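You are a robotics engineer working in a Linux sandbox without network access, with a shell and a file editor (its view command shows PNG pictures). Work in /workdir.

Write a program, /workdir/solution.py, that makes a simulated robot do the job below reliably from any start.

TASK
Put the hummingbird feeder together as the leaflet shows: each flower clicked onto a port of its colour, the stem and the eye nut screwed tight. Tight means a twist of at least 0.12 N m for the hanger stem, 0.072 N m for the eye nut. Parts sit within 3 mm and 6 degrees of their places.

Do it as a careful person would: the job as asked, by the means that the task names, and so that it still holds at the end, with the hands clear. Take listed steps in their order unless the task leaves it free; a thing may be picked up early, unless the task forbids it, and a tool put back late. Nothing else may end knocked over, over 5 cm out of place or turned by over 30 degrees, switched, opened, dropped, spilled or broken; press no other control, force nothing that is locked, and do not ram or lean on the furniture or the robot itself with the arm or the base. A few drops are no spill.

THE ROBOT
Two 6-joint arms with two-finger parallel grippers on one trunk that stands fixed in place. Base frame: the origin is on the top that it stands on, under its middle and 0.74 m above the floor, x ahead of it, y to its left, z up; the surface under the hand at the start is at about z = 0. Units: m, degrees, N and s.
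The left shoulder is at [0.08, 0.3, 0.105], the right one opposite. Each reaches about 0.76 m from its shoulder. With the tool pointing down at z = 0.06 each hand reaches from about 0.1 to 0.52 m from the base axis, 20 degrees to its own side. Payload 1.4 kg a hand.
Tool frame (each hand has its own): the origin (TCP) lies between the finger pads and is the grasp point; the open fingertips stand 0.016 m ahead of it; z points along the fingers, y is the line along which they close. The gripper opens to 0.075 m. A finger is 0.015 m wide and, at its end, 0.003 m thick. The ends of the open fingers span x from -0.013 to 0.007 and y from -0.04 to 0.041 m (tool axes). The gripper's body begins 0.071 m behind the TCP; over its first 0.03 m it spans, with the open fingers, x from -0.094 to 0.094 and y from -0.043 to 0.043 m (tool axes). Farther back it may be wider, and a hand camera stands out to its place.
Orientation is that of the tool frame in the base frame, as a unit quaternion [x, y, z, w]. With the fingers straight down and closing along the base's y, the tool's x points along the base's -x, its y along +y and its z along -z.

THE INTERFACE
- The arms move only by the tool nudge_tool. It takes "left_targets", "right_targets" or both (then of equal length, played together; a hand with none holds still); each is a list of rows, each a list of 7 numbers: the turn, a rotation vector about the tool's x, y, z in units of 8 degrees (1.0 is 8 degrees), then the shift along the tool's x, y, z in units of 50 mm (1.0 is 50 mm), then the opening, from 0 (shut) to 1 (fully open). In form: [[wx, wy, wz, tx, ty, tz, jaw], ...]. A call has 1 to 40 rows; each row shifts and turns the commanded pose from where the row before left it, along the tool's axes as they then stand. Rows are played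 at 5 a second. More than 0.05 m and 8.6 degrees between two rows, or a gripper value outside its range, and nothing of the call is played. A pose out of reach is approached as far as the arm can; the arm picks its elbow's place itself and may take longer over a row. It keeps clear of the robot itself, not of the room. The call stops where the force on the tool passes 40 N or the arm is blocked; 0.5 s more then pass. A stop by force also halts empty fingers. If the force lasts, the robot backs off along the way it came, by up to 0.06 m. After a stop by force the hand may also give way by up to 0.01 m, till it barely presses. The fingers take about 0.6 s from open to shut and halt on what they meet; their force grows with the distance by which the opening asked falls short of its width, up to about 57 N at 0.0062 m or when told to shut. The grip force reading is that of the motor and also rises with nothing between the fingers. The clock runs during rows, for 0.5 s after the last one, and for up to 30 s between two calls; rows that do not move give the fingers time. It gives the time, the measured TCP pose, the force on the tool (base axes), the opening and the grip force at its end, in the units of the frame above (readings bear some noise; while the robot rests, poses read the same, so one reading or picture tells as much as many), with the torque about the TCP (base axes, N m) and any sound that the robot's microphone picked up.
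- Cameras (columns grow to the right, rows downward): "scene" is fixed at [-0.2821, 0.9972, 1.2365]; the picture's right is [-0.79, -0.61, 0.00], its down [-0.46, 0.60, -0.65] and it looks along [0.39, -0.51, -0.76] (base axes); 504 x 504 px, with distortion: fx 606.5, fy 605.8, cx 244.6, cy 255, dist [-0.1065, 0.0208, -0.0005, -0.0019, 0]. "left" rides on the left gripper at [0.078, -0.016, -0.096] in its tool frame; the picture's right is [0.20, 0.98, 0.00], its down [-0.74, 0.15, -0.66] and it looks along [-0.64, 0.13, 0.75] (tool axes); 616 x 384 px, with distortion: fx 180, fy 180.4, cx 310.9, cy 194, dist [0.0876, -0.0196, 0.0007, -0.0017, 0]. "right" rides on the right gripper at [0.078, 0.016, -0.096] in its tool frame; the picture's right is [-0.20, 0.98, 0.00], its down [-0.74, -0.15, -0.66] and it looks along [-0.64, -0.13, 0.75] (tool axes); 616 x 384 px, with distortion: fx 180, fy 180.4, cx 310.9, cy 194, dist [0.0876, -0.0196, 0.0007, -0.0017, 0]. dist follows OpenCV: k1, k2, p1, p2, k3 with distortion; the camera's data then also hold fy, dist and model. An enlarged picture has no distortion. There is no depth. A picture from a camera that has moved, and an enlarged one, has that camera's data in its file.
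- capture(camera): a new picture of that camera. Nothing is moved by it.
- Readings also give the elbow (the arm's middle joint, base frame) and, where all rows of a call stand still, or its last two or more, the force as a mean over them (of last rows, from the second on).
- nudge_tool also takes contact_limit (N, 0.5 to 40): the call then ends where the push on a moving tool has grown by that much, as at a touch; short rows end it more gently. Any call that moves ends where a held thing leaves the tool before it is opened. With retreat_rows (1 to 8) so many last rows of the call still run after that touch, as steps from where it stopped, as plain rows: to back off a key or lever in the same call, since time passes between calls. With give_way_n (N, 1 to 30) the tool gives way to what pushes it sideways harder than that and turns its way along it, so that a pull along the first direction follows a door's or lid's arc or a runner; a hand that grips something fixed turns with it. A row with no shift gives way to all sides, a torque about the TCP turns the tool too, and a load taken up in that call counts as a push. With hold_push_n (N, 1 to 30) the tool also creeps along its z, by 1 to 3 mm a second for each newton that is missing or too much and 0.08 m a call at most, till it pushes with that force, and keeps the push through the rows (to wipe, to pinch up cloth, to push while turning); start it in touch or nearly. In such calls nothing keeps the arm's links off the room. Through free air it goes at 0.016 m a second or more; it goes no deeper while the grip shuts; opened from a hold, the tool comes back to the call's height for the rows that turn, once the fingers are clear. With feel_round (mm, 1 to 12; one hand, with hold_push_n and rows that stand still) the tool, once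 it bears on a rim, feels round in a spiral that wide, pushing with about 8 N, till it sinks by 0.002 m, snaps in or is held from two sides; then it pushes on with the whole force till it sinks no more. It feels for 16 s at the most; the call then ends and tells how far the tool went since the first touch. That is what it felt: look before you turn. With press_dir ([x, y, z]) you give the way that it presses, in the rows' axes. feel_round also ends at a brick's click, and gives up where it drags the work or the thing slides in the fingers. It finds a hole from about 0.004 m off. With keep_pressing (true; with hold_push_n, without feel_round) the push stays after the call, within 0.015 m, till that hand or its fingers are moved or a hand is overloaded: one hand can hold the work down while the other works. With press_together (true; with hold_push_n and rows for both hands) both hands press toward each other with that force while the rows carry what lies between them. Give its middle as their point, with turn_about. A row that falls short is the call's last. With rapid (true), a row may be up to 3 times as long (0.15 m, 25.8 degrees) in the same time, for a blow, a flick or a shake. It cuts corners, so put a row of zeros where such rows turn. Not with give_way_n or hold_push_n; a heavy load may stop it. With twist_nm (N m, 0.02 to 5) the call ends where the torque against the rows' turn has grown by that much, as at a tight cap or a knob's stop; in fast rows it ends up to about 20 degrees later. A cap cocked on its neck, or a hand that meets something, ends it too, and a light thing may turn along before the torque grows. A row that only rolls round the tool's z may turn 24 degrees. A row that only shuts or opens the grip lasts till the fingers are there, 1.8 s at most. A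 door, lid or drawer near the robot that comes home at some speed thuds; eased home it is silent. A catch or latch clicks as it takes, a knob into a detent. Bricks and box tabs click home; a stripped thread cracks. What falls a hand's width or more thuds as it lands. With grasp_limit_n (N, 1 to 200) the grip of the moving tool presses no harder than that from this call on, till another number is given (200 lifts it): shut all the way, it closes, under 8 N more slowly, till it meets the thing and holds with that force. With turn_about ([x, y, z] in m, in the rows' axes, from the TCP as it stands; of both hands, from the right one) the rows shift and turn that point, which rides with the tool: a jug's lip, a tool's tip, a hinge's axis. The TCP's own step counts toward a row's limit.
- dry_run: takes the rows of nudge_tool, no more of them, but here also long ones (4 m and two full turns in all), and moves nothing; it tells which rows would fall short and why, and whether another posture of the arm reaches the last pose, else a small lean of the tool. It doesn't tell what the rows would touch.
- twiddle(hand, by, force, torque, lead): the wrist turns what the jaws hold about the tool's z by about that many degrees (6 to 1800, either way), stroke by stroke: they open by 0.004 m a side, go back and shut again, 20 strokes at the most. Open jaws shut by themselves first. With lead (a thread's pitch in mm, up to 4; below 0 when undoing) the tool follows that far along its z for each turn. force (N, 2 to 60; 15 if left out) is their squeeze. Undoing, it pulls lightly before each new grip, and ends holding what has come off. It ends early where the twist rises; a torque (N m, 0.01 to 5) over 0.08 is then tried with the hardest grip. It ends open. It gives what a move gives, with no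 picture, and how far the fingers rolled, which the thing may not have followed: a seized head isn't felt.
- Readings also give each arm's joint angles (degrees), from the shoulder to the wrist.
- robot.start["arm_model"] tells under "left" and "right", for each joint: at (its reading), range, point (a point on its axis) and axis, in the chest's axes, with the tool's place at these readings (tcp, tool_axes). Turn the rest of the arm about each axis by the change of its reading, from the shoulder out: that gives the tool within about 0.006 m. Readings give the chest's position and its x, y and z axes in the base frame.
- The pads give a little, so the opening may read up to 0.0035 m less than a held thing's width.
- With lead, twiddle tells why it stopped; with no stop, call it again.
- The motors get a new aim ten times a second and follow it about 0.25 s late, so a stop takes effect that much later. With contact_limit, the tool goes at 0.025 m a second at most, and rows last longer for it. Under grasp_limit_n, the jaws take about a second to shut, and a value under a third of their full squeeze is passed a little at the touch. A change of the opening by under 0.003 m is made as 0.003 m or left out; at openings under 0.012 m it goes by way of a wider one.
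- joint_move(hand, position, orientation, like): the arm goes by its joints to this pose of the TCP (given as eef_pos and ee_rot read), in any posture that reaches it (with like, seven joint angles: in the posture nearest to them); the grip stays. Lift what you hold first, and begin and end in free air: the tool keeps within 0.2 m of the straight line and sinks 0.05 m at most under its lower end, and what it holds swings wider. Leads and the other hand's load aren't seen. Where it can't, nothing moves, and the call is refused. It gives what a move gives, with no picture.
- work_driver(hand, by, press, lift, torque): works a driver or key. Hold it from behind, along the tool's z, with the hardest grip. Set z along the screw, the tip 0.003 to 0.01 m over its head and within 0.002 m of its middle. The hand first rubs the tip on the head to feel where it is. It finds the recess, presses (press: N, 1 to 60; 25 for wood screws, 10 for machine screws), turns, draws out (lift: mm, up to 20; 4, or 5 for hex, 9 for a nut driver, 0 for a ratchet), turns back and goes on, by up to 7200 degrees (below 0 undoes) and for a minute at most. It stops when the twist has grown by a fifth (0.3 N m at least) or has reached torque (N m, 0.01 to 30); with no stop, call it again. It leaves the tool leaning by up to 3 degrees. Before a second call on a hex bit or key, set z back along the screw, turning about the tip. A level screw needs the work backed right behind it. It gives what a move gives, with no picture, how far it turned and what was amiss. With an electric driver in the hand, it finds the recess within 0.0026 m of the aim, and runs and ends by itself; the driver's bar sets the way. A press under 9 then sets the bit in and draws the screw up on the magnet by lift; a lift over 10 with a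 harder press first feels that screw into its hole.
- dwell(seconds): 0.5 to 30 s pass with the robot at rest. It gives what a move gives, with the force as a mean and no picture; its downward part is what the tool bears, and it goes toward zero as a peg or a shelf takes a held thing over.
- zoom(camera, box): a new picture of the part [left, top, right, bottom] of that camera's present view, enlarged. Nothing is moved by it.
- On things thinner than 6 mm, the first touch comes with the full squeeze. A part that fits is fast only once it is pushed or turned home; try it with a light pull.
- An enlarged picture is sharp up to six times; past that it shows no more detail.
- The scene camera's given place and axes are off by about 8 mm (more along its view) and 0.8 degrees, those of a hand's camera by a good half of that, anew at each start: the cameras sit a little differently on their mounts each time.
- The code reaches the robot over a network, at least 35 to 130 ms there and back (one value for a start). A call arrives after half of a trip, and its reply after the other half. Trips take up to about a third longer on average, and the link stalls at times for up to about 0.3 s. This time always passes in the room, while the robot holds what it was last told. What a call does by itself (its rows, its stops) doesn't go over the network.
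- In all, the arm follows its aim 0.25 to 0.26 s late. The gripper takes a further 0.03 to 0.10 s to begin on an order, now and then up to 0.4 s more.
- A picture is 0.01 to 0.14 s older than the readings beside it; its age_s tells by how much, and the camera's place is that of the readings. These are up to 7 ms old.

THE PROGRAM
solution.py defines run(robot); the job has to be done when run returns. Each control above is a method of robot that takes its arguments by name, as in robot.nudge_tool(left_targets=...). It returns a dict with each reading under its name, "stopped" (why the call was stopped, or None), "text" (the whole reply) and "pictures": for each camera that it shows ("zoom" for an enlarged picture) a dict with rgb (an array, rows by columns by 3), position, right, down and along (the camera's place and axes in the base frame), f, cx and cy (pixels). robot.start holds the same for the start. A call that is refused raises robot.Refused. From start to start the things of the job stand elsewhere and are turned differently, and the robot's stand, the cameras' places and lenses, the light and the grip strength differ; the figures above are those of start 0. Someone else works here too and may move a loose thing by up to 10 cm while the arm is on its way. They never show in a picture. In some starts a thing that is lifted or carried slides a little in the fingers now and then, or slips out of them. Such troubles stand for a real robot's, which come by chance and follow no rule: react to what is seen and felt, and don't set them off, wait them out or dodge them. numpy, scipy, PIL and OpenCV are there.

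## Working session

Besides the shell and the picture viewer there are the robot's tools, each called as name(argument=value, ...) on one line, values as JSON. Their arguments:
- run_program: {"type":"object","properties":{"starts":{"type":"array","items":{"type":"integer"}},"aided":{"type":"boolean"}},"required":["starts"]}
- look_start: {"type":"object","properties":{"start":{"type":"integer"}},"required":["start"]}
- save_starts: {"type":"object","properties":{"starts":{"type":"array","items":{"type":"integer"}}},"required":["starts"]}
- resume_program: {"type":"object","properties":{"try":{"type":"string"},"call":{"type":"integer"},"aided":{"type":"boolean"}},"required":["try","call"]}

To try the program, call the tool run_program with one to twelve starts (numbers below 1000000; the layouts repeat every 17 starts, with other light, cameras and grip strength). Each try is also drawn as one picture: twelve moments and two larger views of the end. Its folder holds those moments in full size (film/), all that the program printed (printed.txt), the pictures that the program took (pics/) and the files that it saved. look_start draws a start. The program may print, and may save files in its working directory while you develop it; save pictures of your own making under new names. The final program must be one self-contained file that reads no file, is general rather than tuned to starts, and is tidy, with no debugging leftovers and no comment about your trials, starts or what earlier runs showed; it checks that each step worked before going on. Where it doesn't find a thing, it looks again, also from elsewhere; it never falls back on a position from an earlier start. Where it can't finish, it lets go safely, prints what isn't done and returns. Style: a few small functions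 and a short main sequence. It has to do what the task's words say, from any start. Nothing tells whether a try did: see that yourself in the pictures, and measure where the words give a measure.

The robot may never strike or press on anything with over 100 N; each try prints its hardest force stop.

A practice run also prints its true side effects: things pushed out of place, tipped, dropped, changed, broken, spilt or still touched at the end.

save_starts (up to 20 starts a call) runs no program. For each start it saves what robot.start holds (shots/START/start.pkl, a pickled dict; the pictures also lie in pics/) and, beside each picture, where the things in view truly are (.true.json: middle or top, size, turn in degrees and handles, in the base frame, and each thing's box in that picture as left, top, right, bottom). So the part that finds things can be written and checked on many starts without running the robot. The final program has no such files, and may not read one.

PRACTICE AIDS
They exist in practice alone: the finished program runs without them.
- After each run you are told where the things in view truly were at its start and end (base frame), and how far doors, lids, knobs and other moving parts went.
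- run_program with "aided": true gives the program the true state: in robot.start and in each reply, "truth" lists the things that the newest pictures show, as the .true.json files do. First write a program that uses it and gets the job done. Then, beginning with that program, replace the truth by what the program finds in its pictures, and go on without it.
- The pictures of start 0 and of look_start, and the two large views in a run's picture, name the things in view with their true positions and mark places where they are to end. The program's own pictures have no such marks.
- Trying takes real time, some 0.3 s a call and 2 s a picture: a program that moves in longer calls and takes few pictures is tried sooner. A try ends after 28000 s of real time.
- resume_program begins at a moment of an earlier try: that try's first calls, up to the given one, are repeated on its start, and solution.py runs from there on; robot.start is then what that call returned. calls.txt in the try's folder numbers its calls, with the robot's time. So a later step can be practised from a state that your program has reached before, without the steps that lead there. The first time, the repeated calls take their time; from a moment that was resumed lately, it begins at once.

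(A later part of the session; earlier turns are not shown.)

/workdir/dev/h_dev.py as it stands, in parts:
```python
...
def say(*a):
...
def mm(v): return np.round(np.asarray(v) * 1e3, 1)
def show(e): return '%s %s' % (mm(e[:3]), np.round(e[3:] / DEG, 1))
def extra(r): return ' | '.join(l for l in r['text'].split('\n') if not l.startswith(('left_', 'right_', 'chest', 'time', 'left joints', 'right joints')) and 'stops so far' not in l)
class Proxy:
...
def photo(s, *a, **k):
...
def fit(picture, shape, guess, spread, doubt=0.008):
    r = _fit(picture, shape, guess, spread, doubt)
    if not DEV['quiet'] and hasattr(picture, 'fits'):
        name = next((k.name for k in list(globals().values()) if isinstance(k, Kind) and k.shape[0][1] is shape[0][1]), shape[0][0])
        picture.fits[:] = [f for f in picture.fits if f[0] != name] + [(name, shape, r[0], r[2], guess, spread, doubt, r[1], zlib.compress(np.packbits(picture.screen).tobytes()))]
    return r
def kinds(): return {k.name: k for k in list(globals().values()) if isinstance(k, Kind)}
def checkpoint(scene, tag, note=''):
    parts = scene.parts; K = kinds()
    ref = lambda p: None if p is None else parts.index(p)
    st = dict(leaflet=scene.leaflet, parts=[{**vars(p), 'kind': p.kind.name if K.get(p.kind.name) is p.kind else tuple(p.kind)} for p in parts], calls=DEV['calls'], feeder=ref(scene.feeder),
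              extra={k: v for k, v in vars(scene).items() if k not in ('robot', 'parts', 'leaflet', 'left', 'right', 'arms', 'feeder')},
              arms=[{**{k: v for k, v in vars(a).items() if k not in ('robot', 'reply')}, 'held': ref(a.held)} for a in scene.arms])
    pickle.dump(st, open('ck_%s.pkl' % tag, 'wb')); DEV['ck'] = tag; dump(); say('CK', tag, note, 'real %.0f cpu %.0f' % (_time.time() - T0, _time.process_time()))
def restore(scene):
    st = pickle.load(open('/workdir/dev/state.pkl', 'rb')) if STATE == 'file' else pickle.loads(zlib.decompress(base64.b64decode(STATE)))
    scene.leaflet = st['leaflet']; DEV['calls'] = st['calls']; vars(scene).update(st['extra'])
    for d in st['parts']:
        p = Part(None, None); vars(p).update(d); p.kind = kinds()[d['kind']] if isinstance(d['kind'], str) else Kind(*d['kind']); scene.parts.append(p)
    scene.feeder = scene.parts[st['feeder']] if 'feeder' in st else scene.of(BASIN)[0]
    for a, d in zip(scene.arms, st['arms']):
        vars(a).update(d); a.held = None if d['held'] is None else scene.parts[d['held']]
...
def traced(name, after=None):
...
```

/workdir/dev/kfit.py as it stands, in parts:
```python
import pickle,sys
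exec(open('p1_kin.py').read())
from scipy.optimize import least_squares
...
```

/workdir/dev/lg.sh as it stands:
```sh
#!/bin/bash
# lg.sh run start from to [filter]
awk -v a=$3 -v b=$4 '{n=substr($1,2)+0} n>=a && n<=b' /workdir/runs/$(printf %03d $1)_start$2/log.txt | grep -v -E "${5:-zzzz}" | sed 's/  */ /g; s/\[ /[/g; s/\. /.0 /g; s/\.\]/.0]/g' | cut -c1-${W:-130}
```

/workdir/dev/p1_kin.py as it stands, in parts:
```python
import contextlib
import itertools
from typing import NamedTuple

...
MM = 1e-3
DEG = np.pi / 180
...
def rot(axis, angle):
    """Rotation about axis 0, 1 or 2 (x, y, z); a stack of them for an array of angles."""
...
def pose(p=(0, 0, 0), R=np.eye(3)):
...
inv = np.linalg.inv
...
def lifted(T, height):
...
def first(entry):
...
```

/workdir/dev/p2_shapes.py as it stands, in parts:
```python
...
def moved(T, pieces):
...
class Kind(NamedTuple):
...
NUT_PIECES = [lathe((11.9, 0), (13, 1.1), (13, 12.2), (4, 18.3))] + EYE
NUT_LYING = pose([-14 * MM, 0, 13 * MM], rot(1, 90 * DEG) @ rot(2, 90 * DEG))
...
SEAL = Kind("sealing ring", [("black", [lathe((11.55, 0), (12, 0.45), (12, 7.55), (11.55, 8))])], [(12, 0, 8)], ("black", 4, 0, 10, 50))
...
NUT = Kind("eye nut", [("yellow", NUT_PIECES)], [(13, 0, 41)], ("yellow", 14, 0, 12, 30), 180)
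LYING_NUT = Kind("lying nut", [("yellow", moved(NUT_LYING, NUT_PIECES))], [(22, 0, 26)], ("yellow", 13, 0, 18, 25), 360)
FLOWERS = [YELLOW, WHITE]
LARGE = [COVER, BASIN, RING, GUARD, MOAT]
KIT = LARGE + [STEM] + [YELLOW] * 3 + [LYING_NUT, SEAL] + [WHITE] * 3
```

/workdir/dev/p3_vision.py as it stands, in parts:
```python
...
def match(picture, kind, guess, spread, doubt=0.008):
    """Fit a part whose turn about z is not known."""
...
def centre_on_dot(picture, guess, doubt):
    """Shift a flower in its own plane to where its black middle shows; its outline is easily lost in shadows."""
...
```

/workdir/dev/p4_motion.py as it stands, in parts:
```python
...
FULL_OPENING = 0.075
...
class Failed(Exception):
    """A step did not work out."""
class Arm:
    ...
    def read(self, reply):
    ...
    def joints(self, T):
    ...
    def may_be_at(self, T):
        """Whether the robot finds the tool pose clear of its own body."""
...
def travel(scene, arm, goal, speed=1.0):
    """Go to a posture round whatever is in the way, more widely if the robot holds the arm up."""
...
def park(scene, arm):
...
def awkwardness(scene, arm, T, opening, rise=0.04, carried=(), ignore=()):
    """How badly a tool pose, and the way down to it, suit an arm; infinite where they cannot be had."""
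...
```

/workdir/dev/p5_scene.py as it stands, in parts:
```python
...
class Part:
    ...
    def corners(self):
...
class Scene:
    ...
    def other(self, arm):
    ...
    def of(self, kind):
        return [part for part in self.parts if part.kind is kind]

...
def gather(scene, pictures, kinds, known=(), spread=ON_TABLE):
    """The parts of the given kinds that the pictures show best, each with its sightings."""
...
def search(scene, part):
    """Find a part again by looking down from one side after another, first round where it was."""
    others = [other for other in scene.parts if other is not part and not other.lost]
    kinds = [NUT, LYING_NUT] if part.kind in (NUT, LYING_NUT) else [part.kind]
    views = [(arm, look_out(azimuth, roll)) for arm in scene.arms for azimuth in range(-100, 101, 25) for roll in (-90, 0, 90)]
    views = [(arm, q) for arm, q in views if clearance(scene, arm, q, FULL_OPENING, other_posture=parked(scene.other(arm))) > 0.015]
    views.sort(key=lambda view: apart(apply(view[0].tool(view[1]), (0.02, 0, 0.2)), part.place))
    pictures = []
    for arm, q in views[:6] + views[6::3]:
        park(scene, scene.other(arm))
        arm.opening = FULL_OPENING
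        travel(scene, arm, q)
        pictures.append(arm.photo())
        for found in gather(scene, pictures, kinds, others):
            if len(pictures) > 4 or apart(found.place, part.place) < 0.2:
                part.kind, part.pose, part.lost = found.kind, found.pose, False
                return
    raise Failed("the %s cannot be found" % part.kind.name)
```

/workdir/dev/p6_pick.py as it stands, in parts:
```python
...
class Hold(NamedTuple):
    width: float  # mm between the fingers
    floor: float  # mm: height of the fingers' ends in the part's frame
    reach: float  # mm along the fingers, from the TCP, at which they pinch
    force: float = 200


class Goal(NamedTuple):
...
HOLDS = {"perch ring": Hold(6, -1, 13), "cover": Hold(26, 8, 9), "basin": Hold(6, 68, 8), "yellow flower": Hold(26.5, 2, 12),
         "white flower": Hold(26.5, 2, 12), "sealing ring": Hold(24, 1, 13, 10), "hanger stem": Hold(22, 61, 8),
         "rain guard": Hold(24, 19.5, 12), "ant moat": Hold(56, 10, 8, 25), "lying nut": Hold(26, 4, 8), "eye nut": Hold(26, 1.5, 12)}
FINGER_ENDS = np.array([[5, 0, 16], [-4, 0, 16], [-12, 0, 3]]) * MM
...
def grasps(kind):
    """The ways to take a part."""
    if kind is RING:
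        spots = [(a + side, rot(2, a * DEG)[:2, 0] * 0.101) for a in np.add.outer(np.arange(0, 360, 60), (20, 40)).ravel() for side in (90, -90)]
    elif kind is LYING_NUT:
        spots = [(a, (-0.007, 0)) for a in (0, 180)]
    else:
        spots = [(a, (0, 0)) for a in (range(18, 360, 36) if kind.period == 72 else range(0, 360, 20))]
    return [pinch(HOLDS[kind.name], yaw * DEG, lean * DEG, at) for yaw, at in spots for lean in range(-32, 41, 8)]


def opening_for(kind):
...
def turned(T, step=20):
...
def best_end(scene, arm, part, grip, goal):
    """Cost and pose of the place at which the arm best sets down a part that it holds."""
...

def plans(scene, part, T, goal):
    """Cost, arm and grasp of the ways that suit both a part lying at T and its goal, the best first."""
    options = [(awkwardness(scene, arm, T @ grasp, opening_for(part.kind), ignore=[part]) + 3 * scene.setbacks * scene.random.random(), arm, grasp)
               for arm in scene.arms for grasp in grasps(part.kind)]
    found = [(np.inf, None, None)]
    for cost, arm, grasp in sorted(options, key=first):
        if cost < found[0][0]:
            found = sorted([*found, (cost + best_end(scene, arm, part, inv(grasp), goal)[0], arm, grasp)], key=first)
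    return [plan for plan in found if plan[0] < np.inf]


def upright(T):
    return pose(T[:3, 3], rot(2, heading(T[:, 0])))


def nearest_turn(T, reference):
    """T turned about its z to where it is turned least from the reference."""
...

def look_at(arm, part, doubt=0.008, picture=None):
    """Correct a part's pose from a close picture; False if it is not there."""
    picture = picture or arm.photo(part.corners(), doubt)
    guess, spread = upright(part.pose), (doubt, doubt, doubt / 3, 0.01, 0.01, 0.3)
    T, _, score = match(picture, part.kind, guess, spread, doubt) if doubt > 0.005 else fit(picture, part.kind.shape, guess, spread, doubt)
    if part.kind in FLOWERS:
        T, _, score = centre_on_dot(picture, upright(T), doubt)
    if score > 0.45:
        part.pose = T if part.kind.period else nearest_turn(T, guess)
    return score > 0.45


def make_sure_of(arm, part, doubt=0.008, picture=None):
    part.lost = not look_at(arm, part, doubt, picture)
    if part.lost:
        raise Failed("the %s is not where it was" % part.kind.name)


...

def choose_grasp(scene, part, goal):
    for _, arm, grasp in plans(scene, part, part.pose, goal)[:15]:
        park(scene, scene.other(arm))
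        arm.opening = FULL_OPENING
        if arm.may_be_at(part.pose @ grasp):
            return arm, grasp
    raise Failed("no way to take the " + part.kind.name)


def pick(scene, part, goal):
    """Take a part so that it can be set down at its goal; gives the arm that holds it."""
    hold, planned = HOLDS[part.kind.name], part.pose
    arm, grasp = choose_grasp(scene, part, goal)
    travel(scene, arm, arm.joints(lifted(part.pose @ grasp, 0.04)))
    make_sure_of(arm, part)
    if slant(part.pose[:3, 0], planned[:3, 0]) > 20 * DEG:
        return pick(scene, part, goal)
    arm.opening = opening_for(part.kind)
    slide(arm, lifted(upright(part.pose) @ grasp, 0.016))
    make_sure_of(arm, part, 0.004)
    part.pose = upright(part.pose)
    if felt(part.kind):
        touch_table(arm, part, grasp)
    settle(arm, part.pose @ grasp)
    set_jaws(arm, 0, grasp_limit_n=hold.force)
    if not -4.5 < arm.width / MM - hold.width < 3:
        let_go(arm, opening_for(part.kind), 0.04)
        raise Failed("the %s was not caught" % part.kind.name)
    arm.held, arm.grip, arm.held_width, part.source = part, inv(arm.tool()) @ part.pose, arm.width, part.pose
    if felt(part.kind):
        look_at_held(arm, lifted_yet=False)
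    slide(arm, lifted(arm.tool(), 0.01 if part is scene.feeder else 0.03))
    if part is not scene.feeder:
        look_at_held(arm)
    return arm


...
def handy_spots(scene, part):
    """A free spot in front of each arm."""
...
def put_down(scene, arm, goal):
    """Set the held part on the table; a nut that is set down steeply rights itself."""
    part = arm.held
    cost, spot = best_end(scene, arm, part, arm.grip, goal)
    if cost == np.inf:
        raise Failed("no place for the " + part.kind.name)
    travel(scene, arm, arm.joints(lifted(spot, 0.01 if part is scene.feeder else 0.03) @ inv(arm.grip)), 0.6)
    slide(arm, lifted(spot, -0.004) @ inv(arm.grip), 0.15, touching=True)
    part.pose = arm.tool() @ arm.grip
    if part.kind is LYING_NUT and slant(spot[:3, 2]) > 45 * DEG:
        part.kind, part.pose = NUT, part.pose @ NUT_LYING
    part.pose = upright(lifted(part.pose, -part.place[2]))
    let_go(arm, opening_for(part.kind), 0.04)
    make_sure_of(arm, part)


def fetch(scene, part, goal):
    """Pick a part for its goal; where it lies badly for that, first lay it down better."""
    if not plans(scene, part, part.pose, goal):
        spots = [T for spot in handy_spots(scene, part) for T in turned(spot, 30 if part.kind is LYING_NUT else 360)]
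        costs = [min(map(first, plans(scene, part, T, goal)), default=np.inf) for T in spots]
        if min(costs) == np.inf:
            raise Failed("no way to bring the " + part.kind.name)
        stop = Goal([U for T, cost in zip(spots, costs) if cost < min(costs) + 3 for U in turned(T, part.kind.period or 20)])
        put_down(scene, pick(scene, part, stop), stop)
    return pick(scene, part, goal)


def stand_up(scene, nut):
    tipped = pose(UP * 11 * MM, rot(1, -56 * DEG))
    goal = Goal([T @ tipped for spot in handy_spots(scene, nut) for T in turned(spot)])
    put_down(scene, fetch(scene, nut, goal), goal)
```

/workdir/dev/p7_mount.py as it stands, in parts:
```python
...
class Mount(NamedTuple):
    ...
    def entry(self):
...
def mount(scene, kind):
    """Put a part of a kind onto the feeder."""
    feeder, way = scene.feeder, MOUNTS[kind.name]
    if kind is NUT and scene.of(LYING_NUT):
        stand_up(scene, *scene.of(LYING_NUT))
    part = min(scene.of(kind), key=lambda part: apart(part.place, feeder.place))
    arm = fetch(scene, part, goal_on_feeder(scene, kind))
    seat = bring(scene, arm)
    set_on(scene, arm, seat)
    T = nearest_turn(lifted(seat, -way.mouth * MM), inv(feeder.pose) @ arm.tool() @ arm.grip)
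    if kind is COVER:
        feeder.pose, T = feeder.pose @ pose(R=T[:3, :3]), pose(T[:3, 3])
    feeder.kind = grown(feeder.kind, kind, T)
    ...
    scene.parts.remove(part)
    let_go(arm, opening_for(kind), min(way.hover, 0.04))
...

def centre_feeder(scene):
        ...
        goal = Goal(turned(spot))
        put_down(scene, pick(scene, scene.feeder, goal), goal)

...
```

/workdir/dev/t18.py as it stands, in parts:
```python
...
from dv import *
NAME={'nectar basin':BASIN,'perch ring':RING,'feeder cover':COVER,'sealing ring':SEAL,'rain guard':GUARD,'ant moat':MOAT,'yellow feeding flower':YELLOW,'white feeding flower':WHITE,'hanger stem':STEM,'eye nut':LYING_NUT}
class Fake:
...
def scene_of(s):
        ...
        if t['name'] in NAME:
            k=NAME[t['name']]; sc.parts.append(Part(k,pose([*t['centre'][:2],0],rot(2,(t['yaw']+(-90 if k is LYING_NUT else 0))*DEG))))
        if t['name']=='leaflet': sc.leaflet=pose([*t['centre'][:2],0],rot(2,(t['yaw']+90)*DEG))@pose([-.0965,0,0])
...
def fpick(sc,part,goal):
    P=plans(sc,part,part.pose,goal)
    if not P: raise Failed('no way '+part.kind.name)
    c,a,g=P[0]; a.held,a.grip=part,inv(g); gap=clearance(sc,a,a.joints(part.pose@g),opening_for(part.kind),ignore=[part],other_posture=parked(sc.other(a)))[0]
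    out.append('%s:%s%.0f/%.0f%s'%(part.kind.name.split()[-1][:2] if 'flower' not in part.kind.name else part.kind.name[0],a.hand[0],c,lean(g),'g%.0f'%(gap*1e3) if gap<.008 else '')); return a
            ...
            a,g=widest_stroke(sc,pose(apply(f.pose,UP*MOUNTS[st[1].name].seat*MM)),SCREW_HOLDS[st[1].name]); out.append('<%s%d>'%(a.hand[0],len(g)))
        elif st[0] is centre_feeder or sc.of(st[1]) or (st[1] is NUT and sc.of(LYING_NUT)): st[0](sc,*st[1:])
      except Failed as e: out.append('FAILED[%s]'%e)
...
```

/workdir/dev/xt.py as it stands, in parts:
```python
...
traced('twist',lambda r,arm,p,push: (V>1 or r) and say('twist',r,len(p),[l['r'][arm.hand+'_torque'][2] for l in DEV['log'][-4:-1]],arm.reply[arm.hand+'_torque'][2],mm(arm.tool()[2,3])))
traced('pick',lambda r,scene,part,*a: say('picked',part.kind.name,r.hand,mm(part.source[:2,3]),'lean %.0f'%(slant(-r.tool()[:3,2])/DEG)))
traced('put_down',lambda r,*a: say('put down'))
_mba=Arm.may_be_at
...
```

```bash
cd /workdir/dev; sed -i "s/'chest', 'time',/'chest', 'head', 'time',/" h_dev.py; ./lg.sh 25 42 35 66 | head -40; ./lg.sh 25 35 67 80;  python3 mo.py 25:42:37,39,47,51,64 25:35:75,79 25:36:85,92 
```

```text
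[35 55s] travel right [-45.0 -10.0 8.0 -10.0 0.0 0.0] lean 10
[37 57s] travel left [52.0 48.0 -40.0 -14.0 14.0 75.0] lean 16
[38 57s] look lying nut True [341.3 681.9 2.4] tilt [0.2 -1.1]
[40 59s] look lying nut True [341.3 682.0 3.2] tilt [0.3 -1.0 ]
[46 66s] held 0.99 width 24.5 [-1.4 2.1 25.6] tilt [4.6 1.8]
[46 66s] picked lying nut left [341.3 682.0 ] lean 17
[47 71s] travel left [15.0 5.0 25.0 -45.0 -11.0 -12.0] lean 16
[51 76s] look lying nut False [359.1 358.8 0.0 ] tilt [0.0 0.0]
[51 76s] FAILED: the lying nut is not where it was
[52 80s] travel left [0.0 0.0 0.0 -6.0 0.0 -90.0] lean 5
[54 85s] travel left [25.0 0.0 0.0 -6.0 0.0 90.0] lean 5
[56 90s] travel left [0.0 0.0 0.0 -6.0 0.0 0.0] lean 6
[58 92s] travel left [25.0 0.0 0.0 -6.0 0.0 0.0] lean 4
[60 96s] travel left [0.0 0.0 0.0 -6.0 0.0 90.0] lean 7
[61 96s] FOUND lying nut [358.4 347.3 0.0 ]
[63 100s] travel left [7.0 32.0 -7.0 -10.0 1.0 -5.0] lean 17
[64 100s] look lying nut False [358.4 347.3 0.0 ] tilt [0.0 0.0]
[64 100s] FAILED: the lying nut is not where it was
[65 104s] travel left [0.0 0.0 0.0 -6.0 0.0 -90.0] lean 5
[67 76s] survey [('cover', 122, -476), ('basin', 261, -187), ('perch ', 249, 96), ('rain g', 456, -387), ('ant mo', 179, -677), ('
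[67 76s] CK 0 real 244 cpu 56
[68 110s] travel left [45.0 -10.0 8.0 -10.0 0.0 0.0] lean 13
[70 117s] travel right [37.0 35.0 -12.0 -49.0 32.0 43.0] lean 39
[71 117s] look lying nut True [428.1 53.6 -3.1] tilt [-0.0 -0.8]
[72 122s] travel right [-45.0 -10.0 8.0 -10.0 0.0 0.0] lean 14
[74 126s] travel left [-25.0 32.0 -8.0 -34.0 -39.0 -74.0] lean 39
[75 126s] look lying nut False [428.1 53.6 -3.1] tilt [-0.0 -0.8]
[75 126s] FAILED: the lying nut is not where it was
[76 130s] travel left [-25.0 0.0 0.0 -6.0 0.0 90.0] lean 7
[77 130s] FOUND lying nut [427.7 42.8 -0.0 ]
[78 133s] travel left [45.0 -10.0 8.0 -10.0 0.0 0.0] lean 14
[80 138s] travel right [39.0 41.0 -25.0 -37.0 26.0 44.0] lean 31
```

View /tmp/a.png

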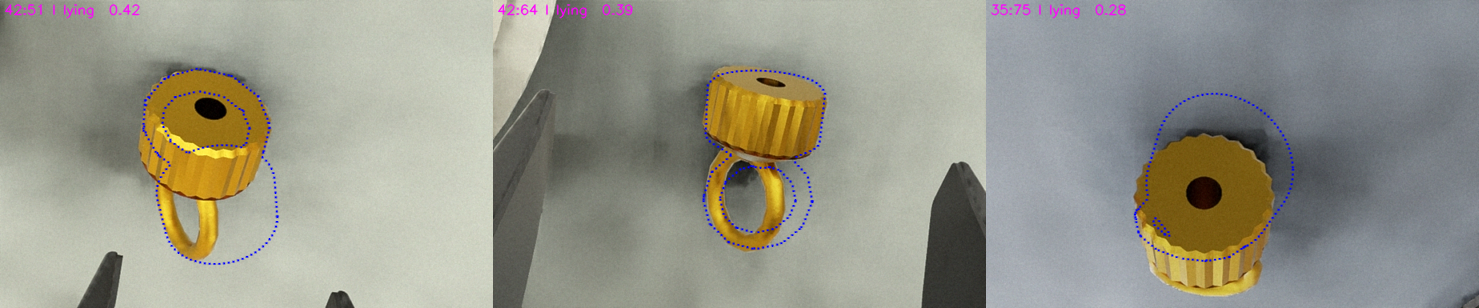

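```bash
cd /workdir/dev; ./lg.sh 25 36 35 112 | grep -v travel | cut -c1-100; ./lg.sh 25 35 80 125 | grep -v travel | cut -c1-100;  python3 mo.py 25:35:71,81,83,88,93,95 25:36:86,93 25:41:117,125 c4 s.7
```

```text
[38 60s] look lying nut True [235.5 480.4 3.2] tilt [-0.4 -0.7]
[40 62s] look lying nut True [235.1 481.2 3.0 ] tilt [-0.5 -0.8]
[44 66s] held 0.95 width 25.1 [-9.5 0.2 18.0 ] tilt [-1.1 -1.0 ]
[44 66s] picked lying nut left [235.1 481.2] lean 15
[49 78s] look eye nut True [401.3 414.7 2.8] tilt [-0.7 -0.1]
[49 78s] put down
[52 82s] look eye nut True [401.3 416.6 0.7] tilt [-2.2 -0.8]
[55 84s] look eye nut True [401.6 415.9 2.0 ] tilt [-2.6 1.5]
[57 86s] look eye nut True [401.8 415.5 1.5] tilt [-1.8 0.6]
[61 90s] held 0.58 width 24.9 [3.6 0.3 18.8] tilt [-0.0 0.0]
[63 92s] held 0.93 width 24.9 [3.6 0.3 18.8] tilt [0.5 0.1]
[63 92s] picked eye nut left [401.1 415.0 ] lean 23
[63 92s] picked eye nut left [401.1 415.0 ] lean 23
[68 99s] look eye nut True [422.5 390.6 1.4] tilt [-2.2 1.1]
[68 99s] put down
[68 99s] CK 1 nut_test real 247 cpu 25
[71 104s] look sealing ring True [151.9 432.1 1.0 ] tilt [-0.2 0.0 ]
[73 106s] look sealing ring True [152.3 432.4 0.9] tilt [0.0 -0.2]
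[79 113s] held 1.00 width 21.7 [2.0 0.4 17.6] tilt [-0.2 -0.5]
[81 115s] held 1.00 width 21.7 [2.0 0.5 17.6] tilt [0.2 0.2]
[81 115s] picked sealing ring left [152.3 432.5] lean 7
[83 118s] force 15 13.3 21.1
[85 121s] force 20 17.0 20.8
[86 121s] held 0.89 width 20.8 [2.0 0.5 17.5] tilt [0.1 -0.1]
[88 124s] force 30 27.2 19.8
[90 126s] force 45 40.5 19.0
[92 129s] force 200 56.8 18.2
[93 129s] held 0.61 width 18.2 [2.1 1.0 17.4] tilt [-0.1 -0.4]
[98 136s] look sealing ring True [152.8 429.7 0.9] tilt [-0.2 -0.2]
[98 136s] put down
[98 136s] CK 2 seal_test real 305 cpu 27
[98 136s] LOSE eye nut [422.5 390.6 1.4]
[100 141s] FOUND eye nut [423.8 387.6 -0.0 ]
[100 141s] CK 3 lose real 312 cpu 27
[100 141s] LOSE white flower [106.0 -61.1 0.0 ]
[103 149s] FOUND white flower [105.4 -62.3 0.0 ]
[103 149s] CK 4 lose real 321 cpu 28
[103 149s] LOSE sealing ring [152.8 429.7 0.9]
[112 162s] FOUND sealing ring [151.4 430.1 0.0 ]
[112 162s] CK 5 lose real 339 cpu 29
[81 138s] look lying nut True [425.6 41.4 -0.3] tilt [0.1 -0.4]
[83 139s] look lying nut True [423.6 43.9 1.0 ] tilt [-0.9 -0.7]
[89 146s] held 0.86 width 24.9 [14.4 -1.7 16.7] tilt [-0.1 4.2]
[89 146s] picked lying nut right [423.6 43.9] lean 32
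[94 157s] look eye nut True [360.5 -332.8 -6.3] tilt [0.3 0.4]
[94 157s] put down
[97 161s] look eye nut True [362.6 -328.3 1.6] tilt [-0.4 -0.1]
[99 163s] look eye nut True [362.0 -329.7 1.0 ] tilt [-0.4 -0.1]
[105 169s] held 0.95 width 24.6 [1.7 -0.5 18.3] tilt [0.1 -0.2]
[107 171s] held 0.98 width 24.6 [1.6 -0.5 18.3] tilt [0.4 -0.4]
[107 171s] picked eye nut right [361.6 -329.9] lean 23
[112 179s] look eye nut True [340.6 -301.3 1.5] tilt [-0.6 0.2]
[112 179s] put down
[112 179s] CK 1 nut_test real 373 cpu 59
[116 184s] look sealing ring True [311.5 340.7 0.7] tilt [0.1 0.1]
[118 186s] look sealing ring True [311.0 343.0 1.1] tilt [0.2 0.0 ]
[124 194s] held 1.00 width 22.2 [-0.4 0.7 16.7] tilt [-0.4 -0.0 ]
```

View /tmp/a.png

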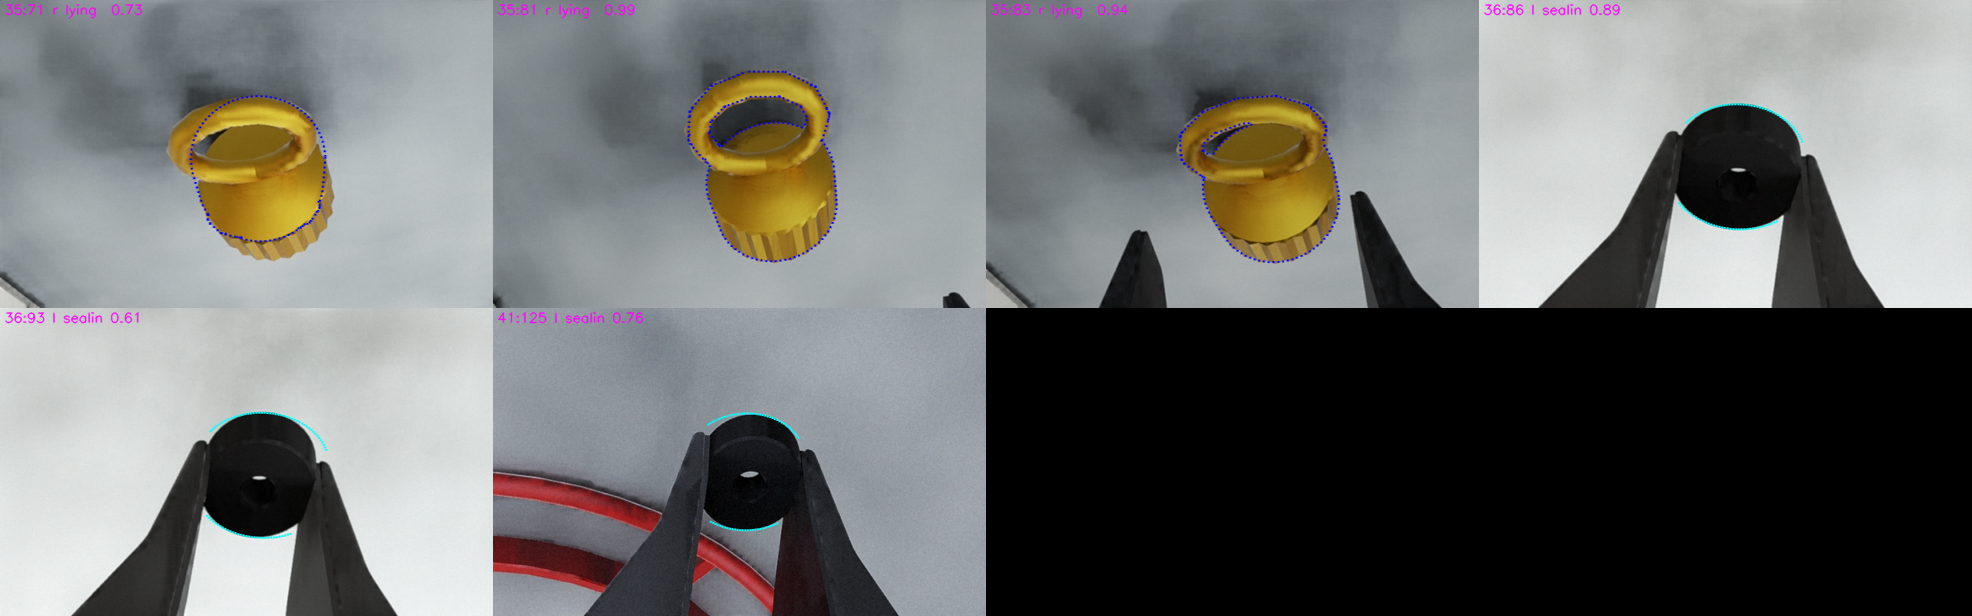

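```bash
cd /workdir/dev; python3 - <<'E'
def sub(f,a,b,n=1):
    s=open(f).read(); assert s.count(a)>=1,(f,a); assert n==0 or s.count(a)==n,(f,a,s.count(a)); open(f,'w').write(s.replace(a,b))
def cut(f,a,b,new):
    s=open(f).read(); i=s.index(a); j=s.index(b,i) if b else len(s); open(f,'w').write(s[:i]+new+s[j:])
sub('p1_kin.py','import contextlib\n','import contextlib\nimport heapq\n')
f='p2_shapes.py'
cut(f,'LYING_NUT = Kind','FLOWERS =','''LYING_NUTS = [Kind("lying nut", [("yellow", moved(NUT_LYING @ pose(R=rot(2, roll * DEG)), NUT_PIECES))],
                   [(22, 0, 26)], ("yellow", 13, 0, 18, 25), 360) for roll in range(0, 180, 30)]
''')
sub(f,'[LYING_NUT, SEAL]','[LYING_NUTS[0], SEAL]')
f='p5_scene.py'
sub(f,'if part.kind is kind]','if part.kind.name == kind.name]')
sub(f,'''    kinds = [NUT, LYING_NUT] if part.kind in (NUT, LYING_NUT) else [part.kind]
''','''    kinds = [NUT, *LYING_NUTS[::2]] if part.kind in [NUT, *LYING_NUTS] else [part.kind]
''')
sub(f,'''        for found in gather(scene, pictures, kinds, others):
''','''        for found in (found for kind in kinds for found in gather(scene, pictures, [kind], others)):
''')
f='p6_pick.py'
sub(f,'''    force: float = 200
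''','''    force: float = 200
    slack: float = 4.5  # mm by which the opening may read less
''')
sub(f,'Hold(24, 1, 13, 10)','Hold(24, 1, 13, 20)')
sub(f,'"lying nut": Hold(26, 4, 8), "eye nut": Hold(26, 1.5, 12)}','"eye nut": Hold(26, 1.5, 12),\n         "lying nut": Hold(41, 4, 8, slack=19)}')
sub(f,'''    elif kind is LYING_NUT:
        spots = [(a, (-0.007, 0)) for a in (0, 180)]
''','''    elif kind in LYING_NUTS:
        spots = [(0, (-0.007, 0)), (180, (-0.007, 0)), (90, (0.0065, 0)), (-90, (0.0065, 0))]
''')
cut(f,'def plans(','def upright','''def plans(scene, part, T, goal):
    """Cost, arm and grasp of the ways that suit both a part lying at T and its goal, the best first."""
    options = list(itertools.product(scene.arms, grasps(part.kind)))
    queue = sorted((awkwardness(scene, arm, T @ grasp, opening_for(part.kind), ignore=[part]) + 3 * scene.setbacks * scene.random.random(), k, False)
                   for k, (arm, grasp) in enumerate(options))
    while queue and queue[0][0] < np.inf:
        cost, k, whole = heapq.heappop(queue)
        arm, grasp = options[k]
        if whole:
            yield cost, arm, grasp
        else:
            heapq.heappush(queue, (cost + best_end(scene, arm, part, inv(grasp), goal)[0], k, True))


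''')
cut(f,'def look_at(','def make_sure_of','''def look_at(arm, part, doubt=0.008, picture=None):
    """Correct a part's pose from a close picture, in great doubt also its turn; False if it is not there."""
    picture = picture or arm.photo(part.corners(), doubt)
    guess, spread = upright(part.pose), (doubt, doubt, doubt / 3, 0.01, 0.01, 0.3)
    fits = [(*fit(picture, part.kind.shape, guess, spread, doubt), part.kind)]
    if doubt > 0.005 and part.kind.period:
        fits += [(*match(picture, kind, guess, spread, doubt), kind) for kind in (LYING_NUTS if part.kind in LYING_NUTS else [part.kind])]
    T, _, score, kind = max(fits, key=lambda entry: entry[2])
    if kind in FLOWERS:
        T, _, score = centre_on_dot(picture, upright(T), doubt)
    if score > 0.45:
        part.kind, part.pose = kind, T if kind.period else nearest_turn(T, guess)
    return score > 0.45


''')
cut(f,'def choose_grasp(','    travel(scene, arm, arm.joints(lifted(part.pose @ grasp, 0.04)))','''def choose_grasp(scene, part, goal):
    for _, arm, grasp in itertools.islice(plans(scene, part, part.pose, goal), 20):
        park(scene, scene.other(arm))
        arm.opening = opening_for(part.kind)
        if arm.may_be_at(part.pose @ grasp):
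            return arm, grasp
    return None, None


def pick(scene, part, goal):
    """Take a part so that it can be set down at its goal; gives the arm that holds it, or None if there is no such way."""
    hold, planned = HOLDS[part.kind.name], part.pose
    arm, grasp = choose_grasp(scene, part, goal)
    if not arm:
        return None
    arm.opening = FULL_OPENING
''')
sub(f,'if not -4.5 < arm.width / MM - hold.width < 3:','if not -hold.slack < arm.width / MM - hold.width < 3:')
sub(f,'if part.kind is LYING_NUT and slant','if part.kind in LYING_NUTS and slant')
cut(f,'def fetch(','def stand_up','''def relay(scene, part, goal):
    """Lay a part down where it can well be picked for its goal."""
    spots = [T for spot in handy_spots(scene, part) for T in turned(spot, 30 if part.kind in LYING_NUTS else 360)]
    costs = [next(map(first, plans(scene, part, T, goal)), 99) for T in spots]
    stop = Goal([U for T, cost in zip(spots, costs) if cost < min(costs) + 3 for U in turned(T, part.kind.period or 20)])
    arm = pick(scene, part, stop)
    if not arm:
        raise Failed("no way to take the " + part.kind.name)
    put_down(scene, arm, stop)


def fetch(scene, part, goal):
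    """Pick a part for its goal; where it lies badly for that, first lay it down better."""
    for _ in range(3):
        arm = pick(scene, part, goal)
        if arm:
            return arm
        relay(scene, part, goal)
    raise Failed("no way to bring the " + part.kind.name)


''')
f='p7_mount.py'
sub(f,'''    if kind is NUT and scene.of(LYING_NUT):
        stand_up(scene, *scene.of(LYING_NUT))
''','''    if kind is NUT and not scene.of(NUT):
        stand_up(scene, *scene.of(LYING_NUTS[0]))
''')
sub(f,'put_down(scene, pick(scene, scene.feeder, goal), goal)','put_down(scene, fetch(scene, scene.feeder, goal), goal)')
sub(f,'if not -4.5 < arm.width / MM - hold.width < 3:','if not -hold.slack < arm.width / MM - hold.width < 3:')
f='xt.py'
sub(f,"lambda r,scene,part,*a: say('picked'","lambda r,scene,part,*a: say('no direct pick') if r is None else say('picked'")
sub(f,"traced('put_down'","traced('touch_table',lambda r,arm,part,g: say('felt',mm(part.place)))\ntraced('put_down'")
f='h_dev.py'
sub(f,"p.kind.name if K.get(p.kind.name) is p.kind else tuple(p.kind)","p.kind.name if K.get(p.kind.name) is p.kind else LYING_NUTS.index(p.kind) if p.kind.name=='lying nut' and any(p.kind is k for k in LYING_NUTS) and 0 else next((i for i,k in enumerate(LYING_NUTS) if k is p.kind),tuple(p.kind))")
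sub(f,"kinds()[d['kind']] if isinstance(d['kind'], str) else","kinds()[d['kind']] if isinstance(d['kind'], str) else LYING_NUTS[d['kind']] if isinstance(d['kind'], int) else")
sub(f,"LYING_NUTS.index(p.kind) if p.kind.name=='lying nut' and any(p.kind is k for k in LYING_NUTS) and 0 else ","")
sub(f,"name = next((k.name for k in list(globals().values()) if","name = next((k.name for k in list(globals().values())+LYING_NUTS if")
f='t18.py'
sub(f,"'eye nut':LYING_NUT}","'eye nut':LYING_NUTS[0]}")
sub(f,"(-90 if k is LYING_NUT else 0)","(-90 if k is LYING_NUTS[0] else 0)")
sub(f,"""    P=plans(sc,part,part.pose,goal)
    if not P: raise Failed('no way '+part.kind.name)
    c,a,g=P[0];""","""    P=next(plans(sc,part,part.pose,goal),None)
    if not P: return None
    c,a,g=P;""")
sub(f,"part.kind is LYING_NUT and","part.kind in LYING_NUTS and")
sub(f,"sc.of(LYING_NUT))","sc.of(LYING_NUTS[0]))")
E
grep -n "in LYING_NUTS\|in \[NUT" p*.py | cut -c1-150; python3 -c "
from dv import *
print(LYING_NUTS[2] in LYING_NUTS)"
```

```text
p5_scene.py:124:    kinds = [NUT, *LYING_NUTS[::2]] if part.kind in [NUT, *LYING_NUTS] else [part.kind]
p6_pick.py:39:    elif kind in LYING_NUTS:
p6_pick.py:91:        fits += [(*match(picture, kind, guess, spread, doubt), kind) for kind in (LYING_NUTS if part.kind in LYING_NUTS else [part.kind]
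p6_pick.py:215:    if part.kind in LYING_NUTS and slant(spot[:3, 2]) > 45 * DEG:
p6_pick.py:224:    spots = [T for spot in handy_spots(scene, part) for T in turned(spot, 30 if part.kind in LYING_NUTS else 360)]Traceback (most recent call last):
  File "<string>", line 3, in <module>
    print(LYING_NUTS[2] in LYING_NUTS)
          ^^^^^^^^^^^^^^^^^^^^^^^^^^^
ValueError: The truth value of an array with more than one element is ambiguous. Use a.any() or a.all()
```

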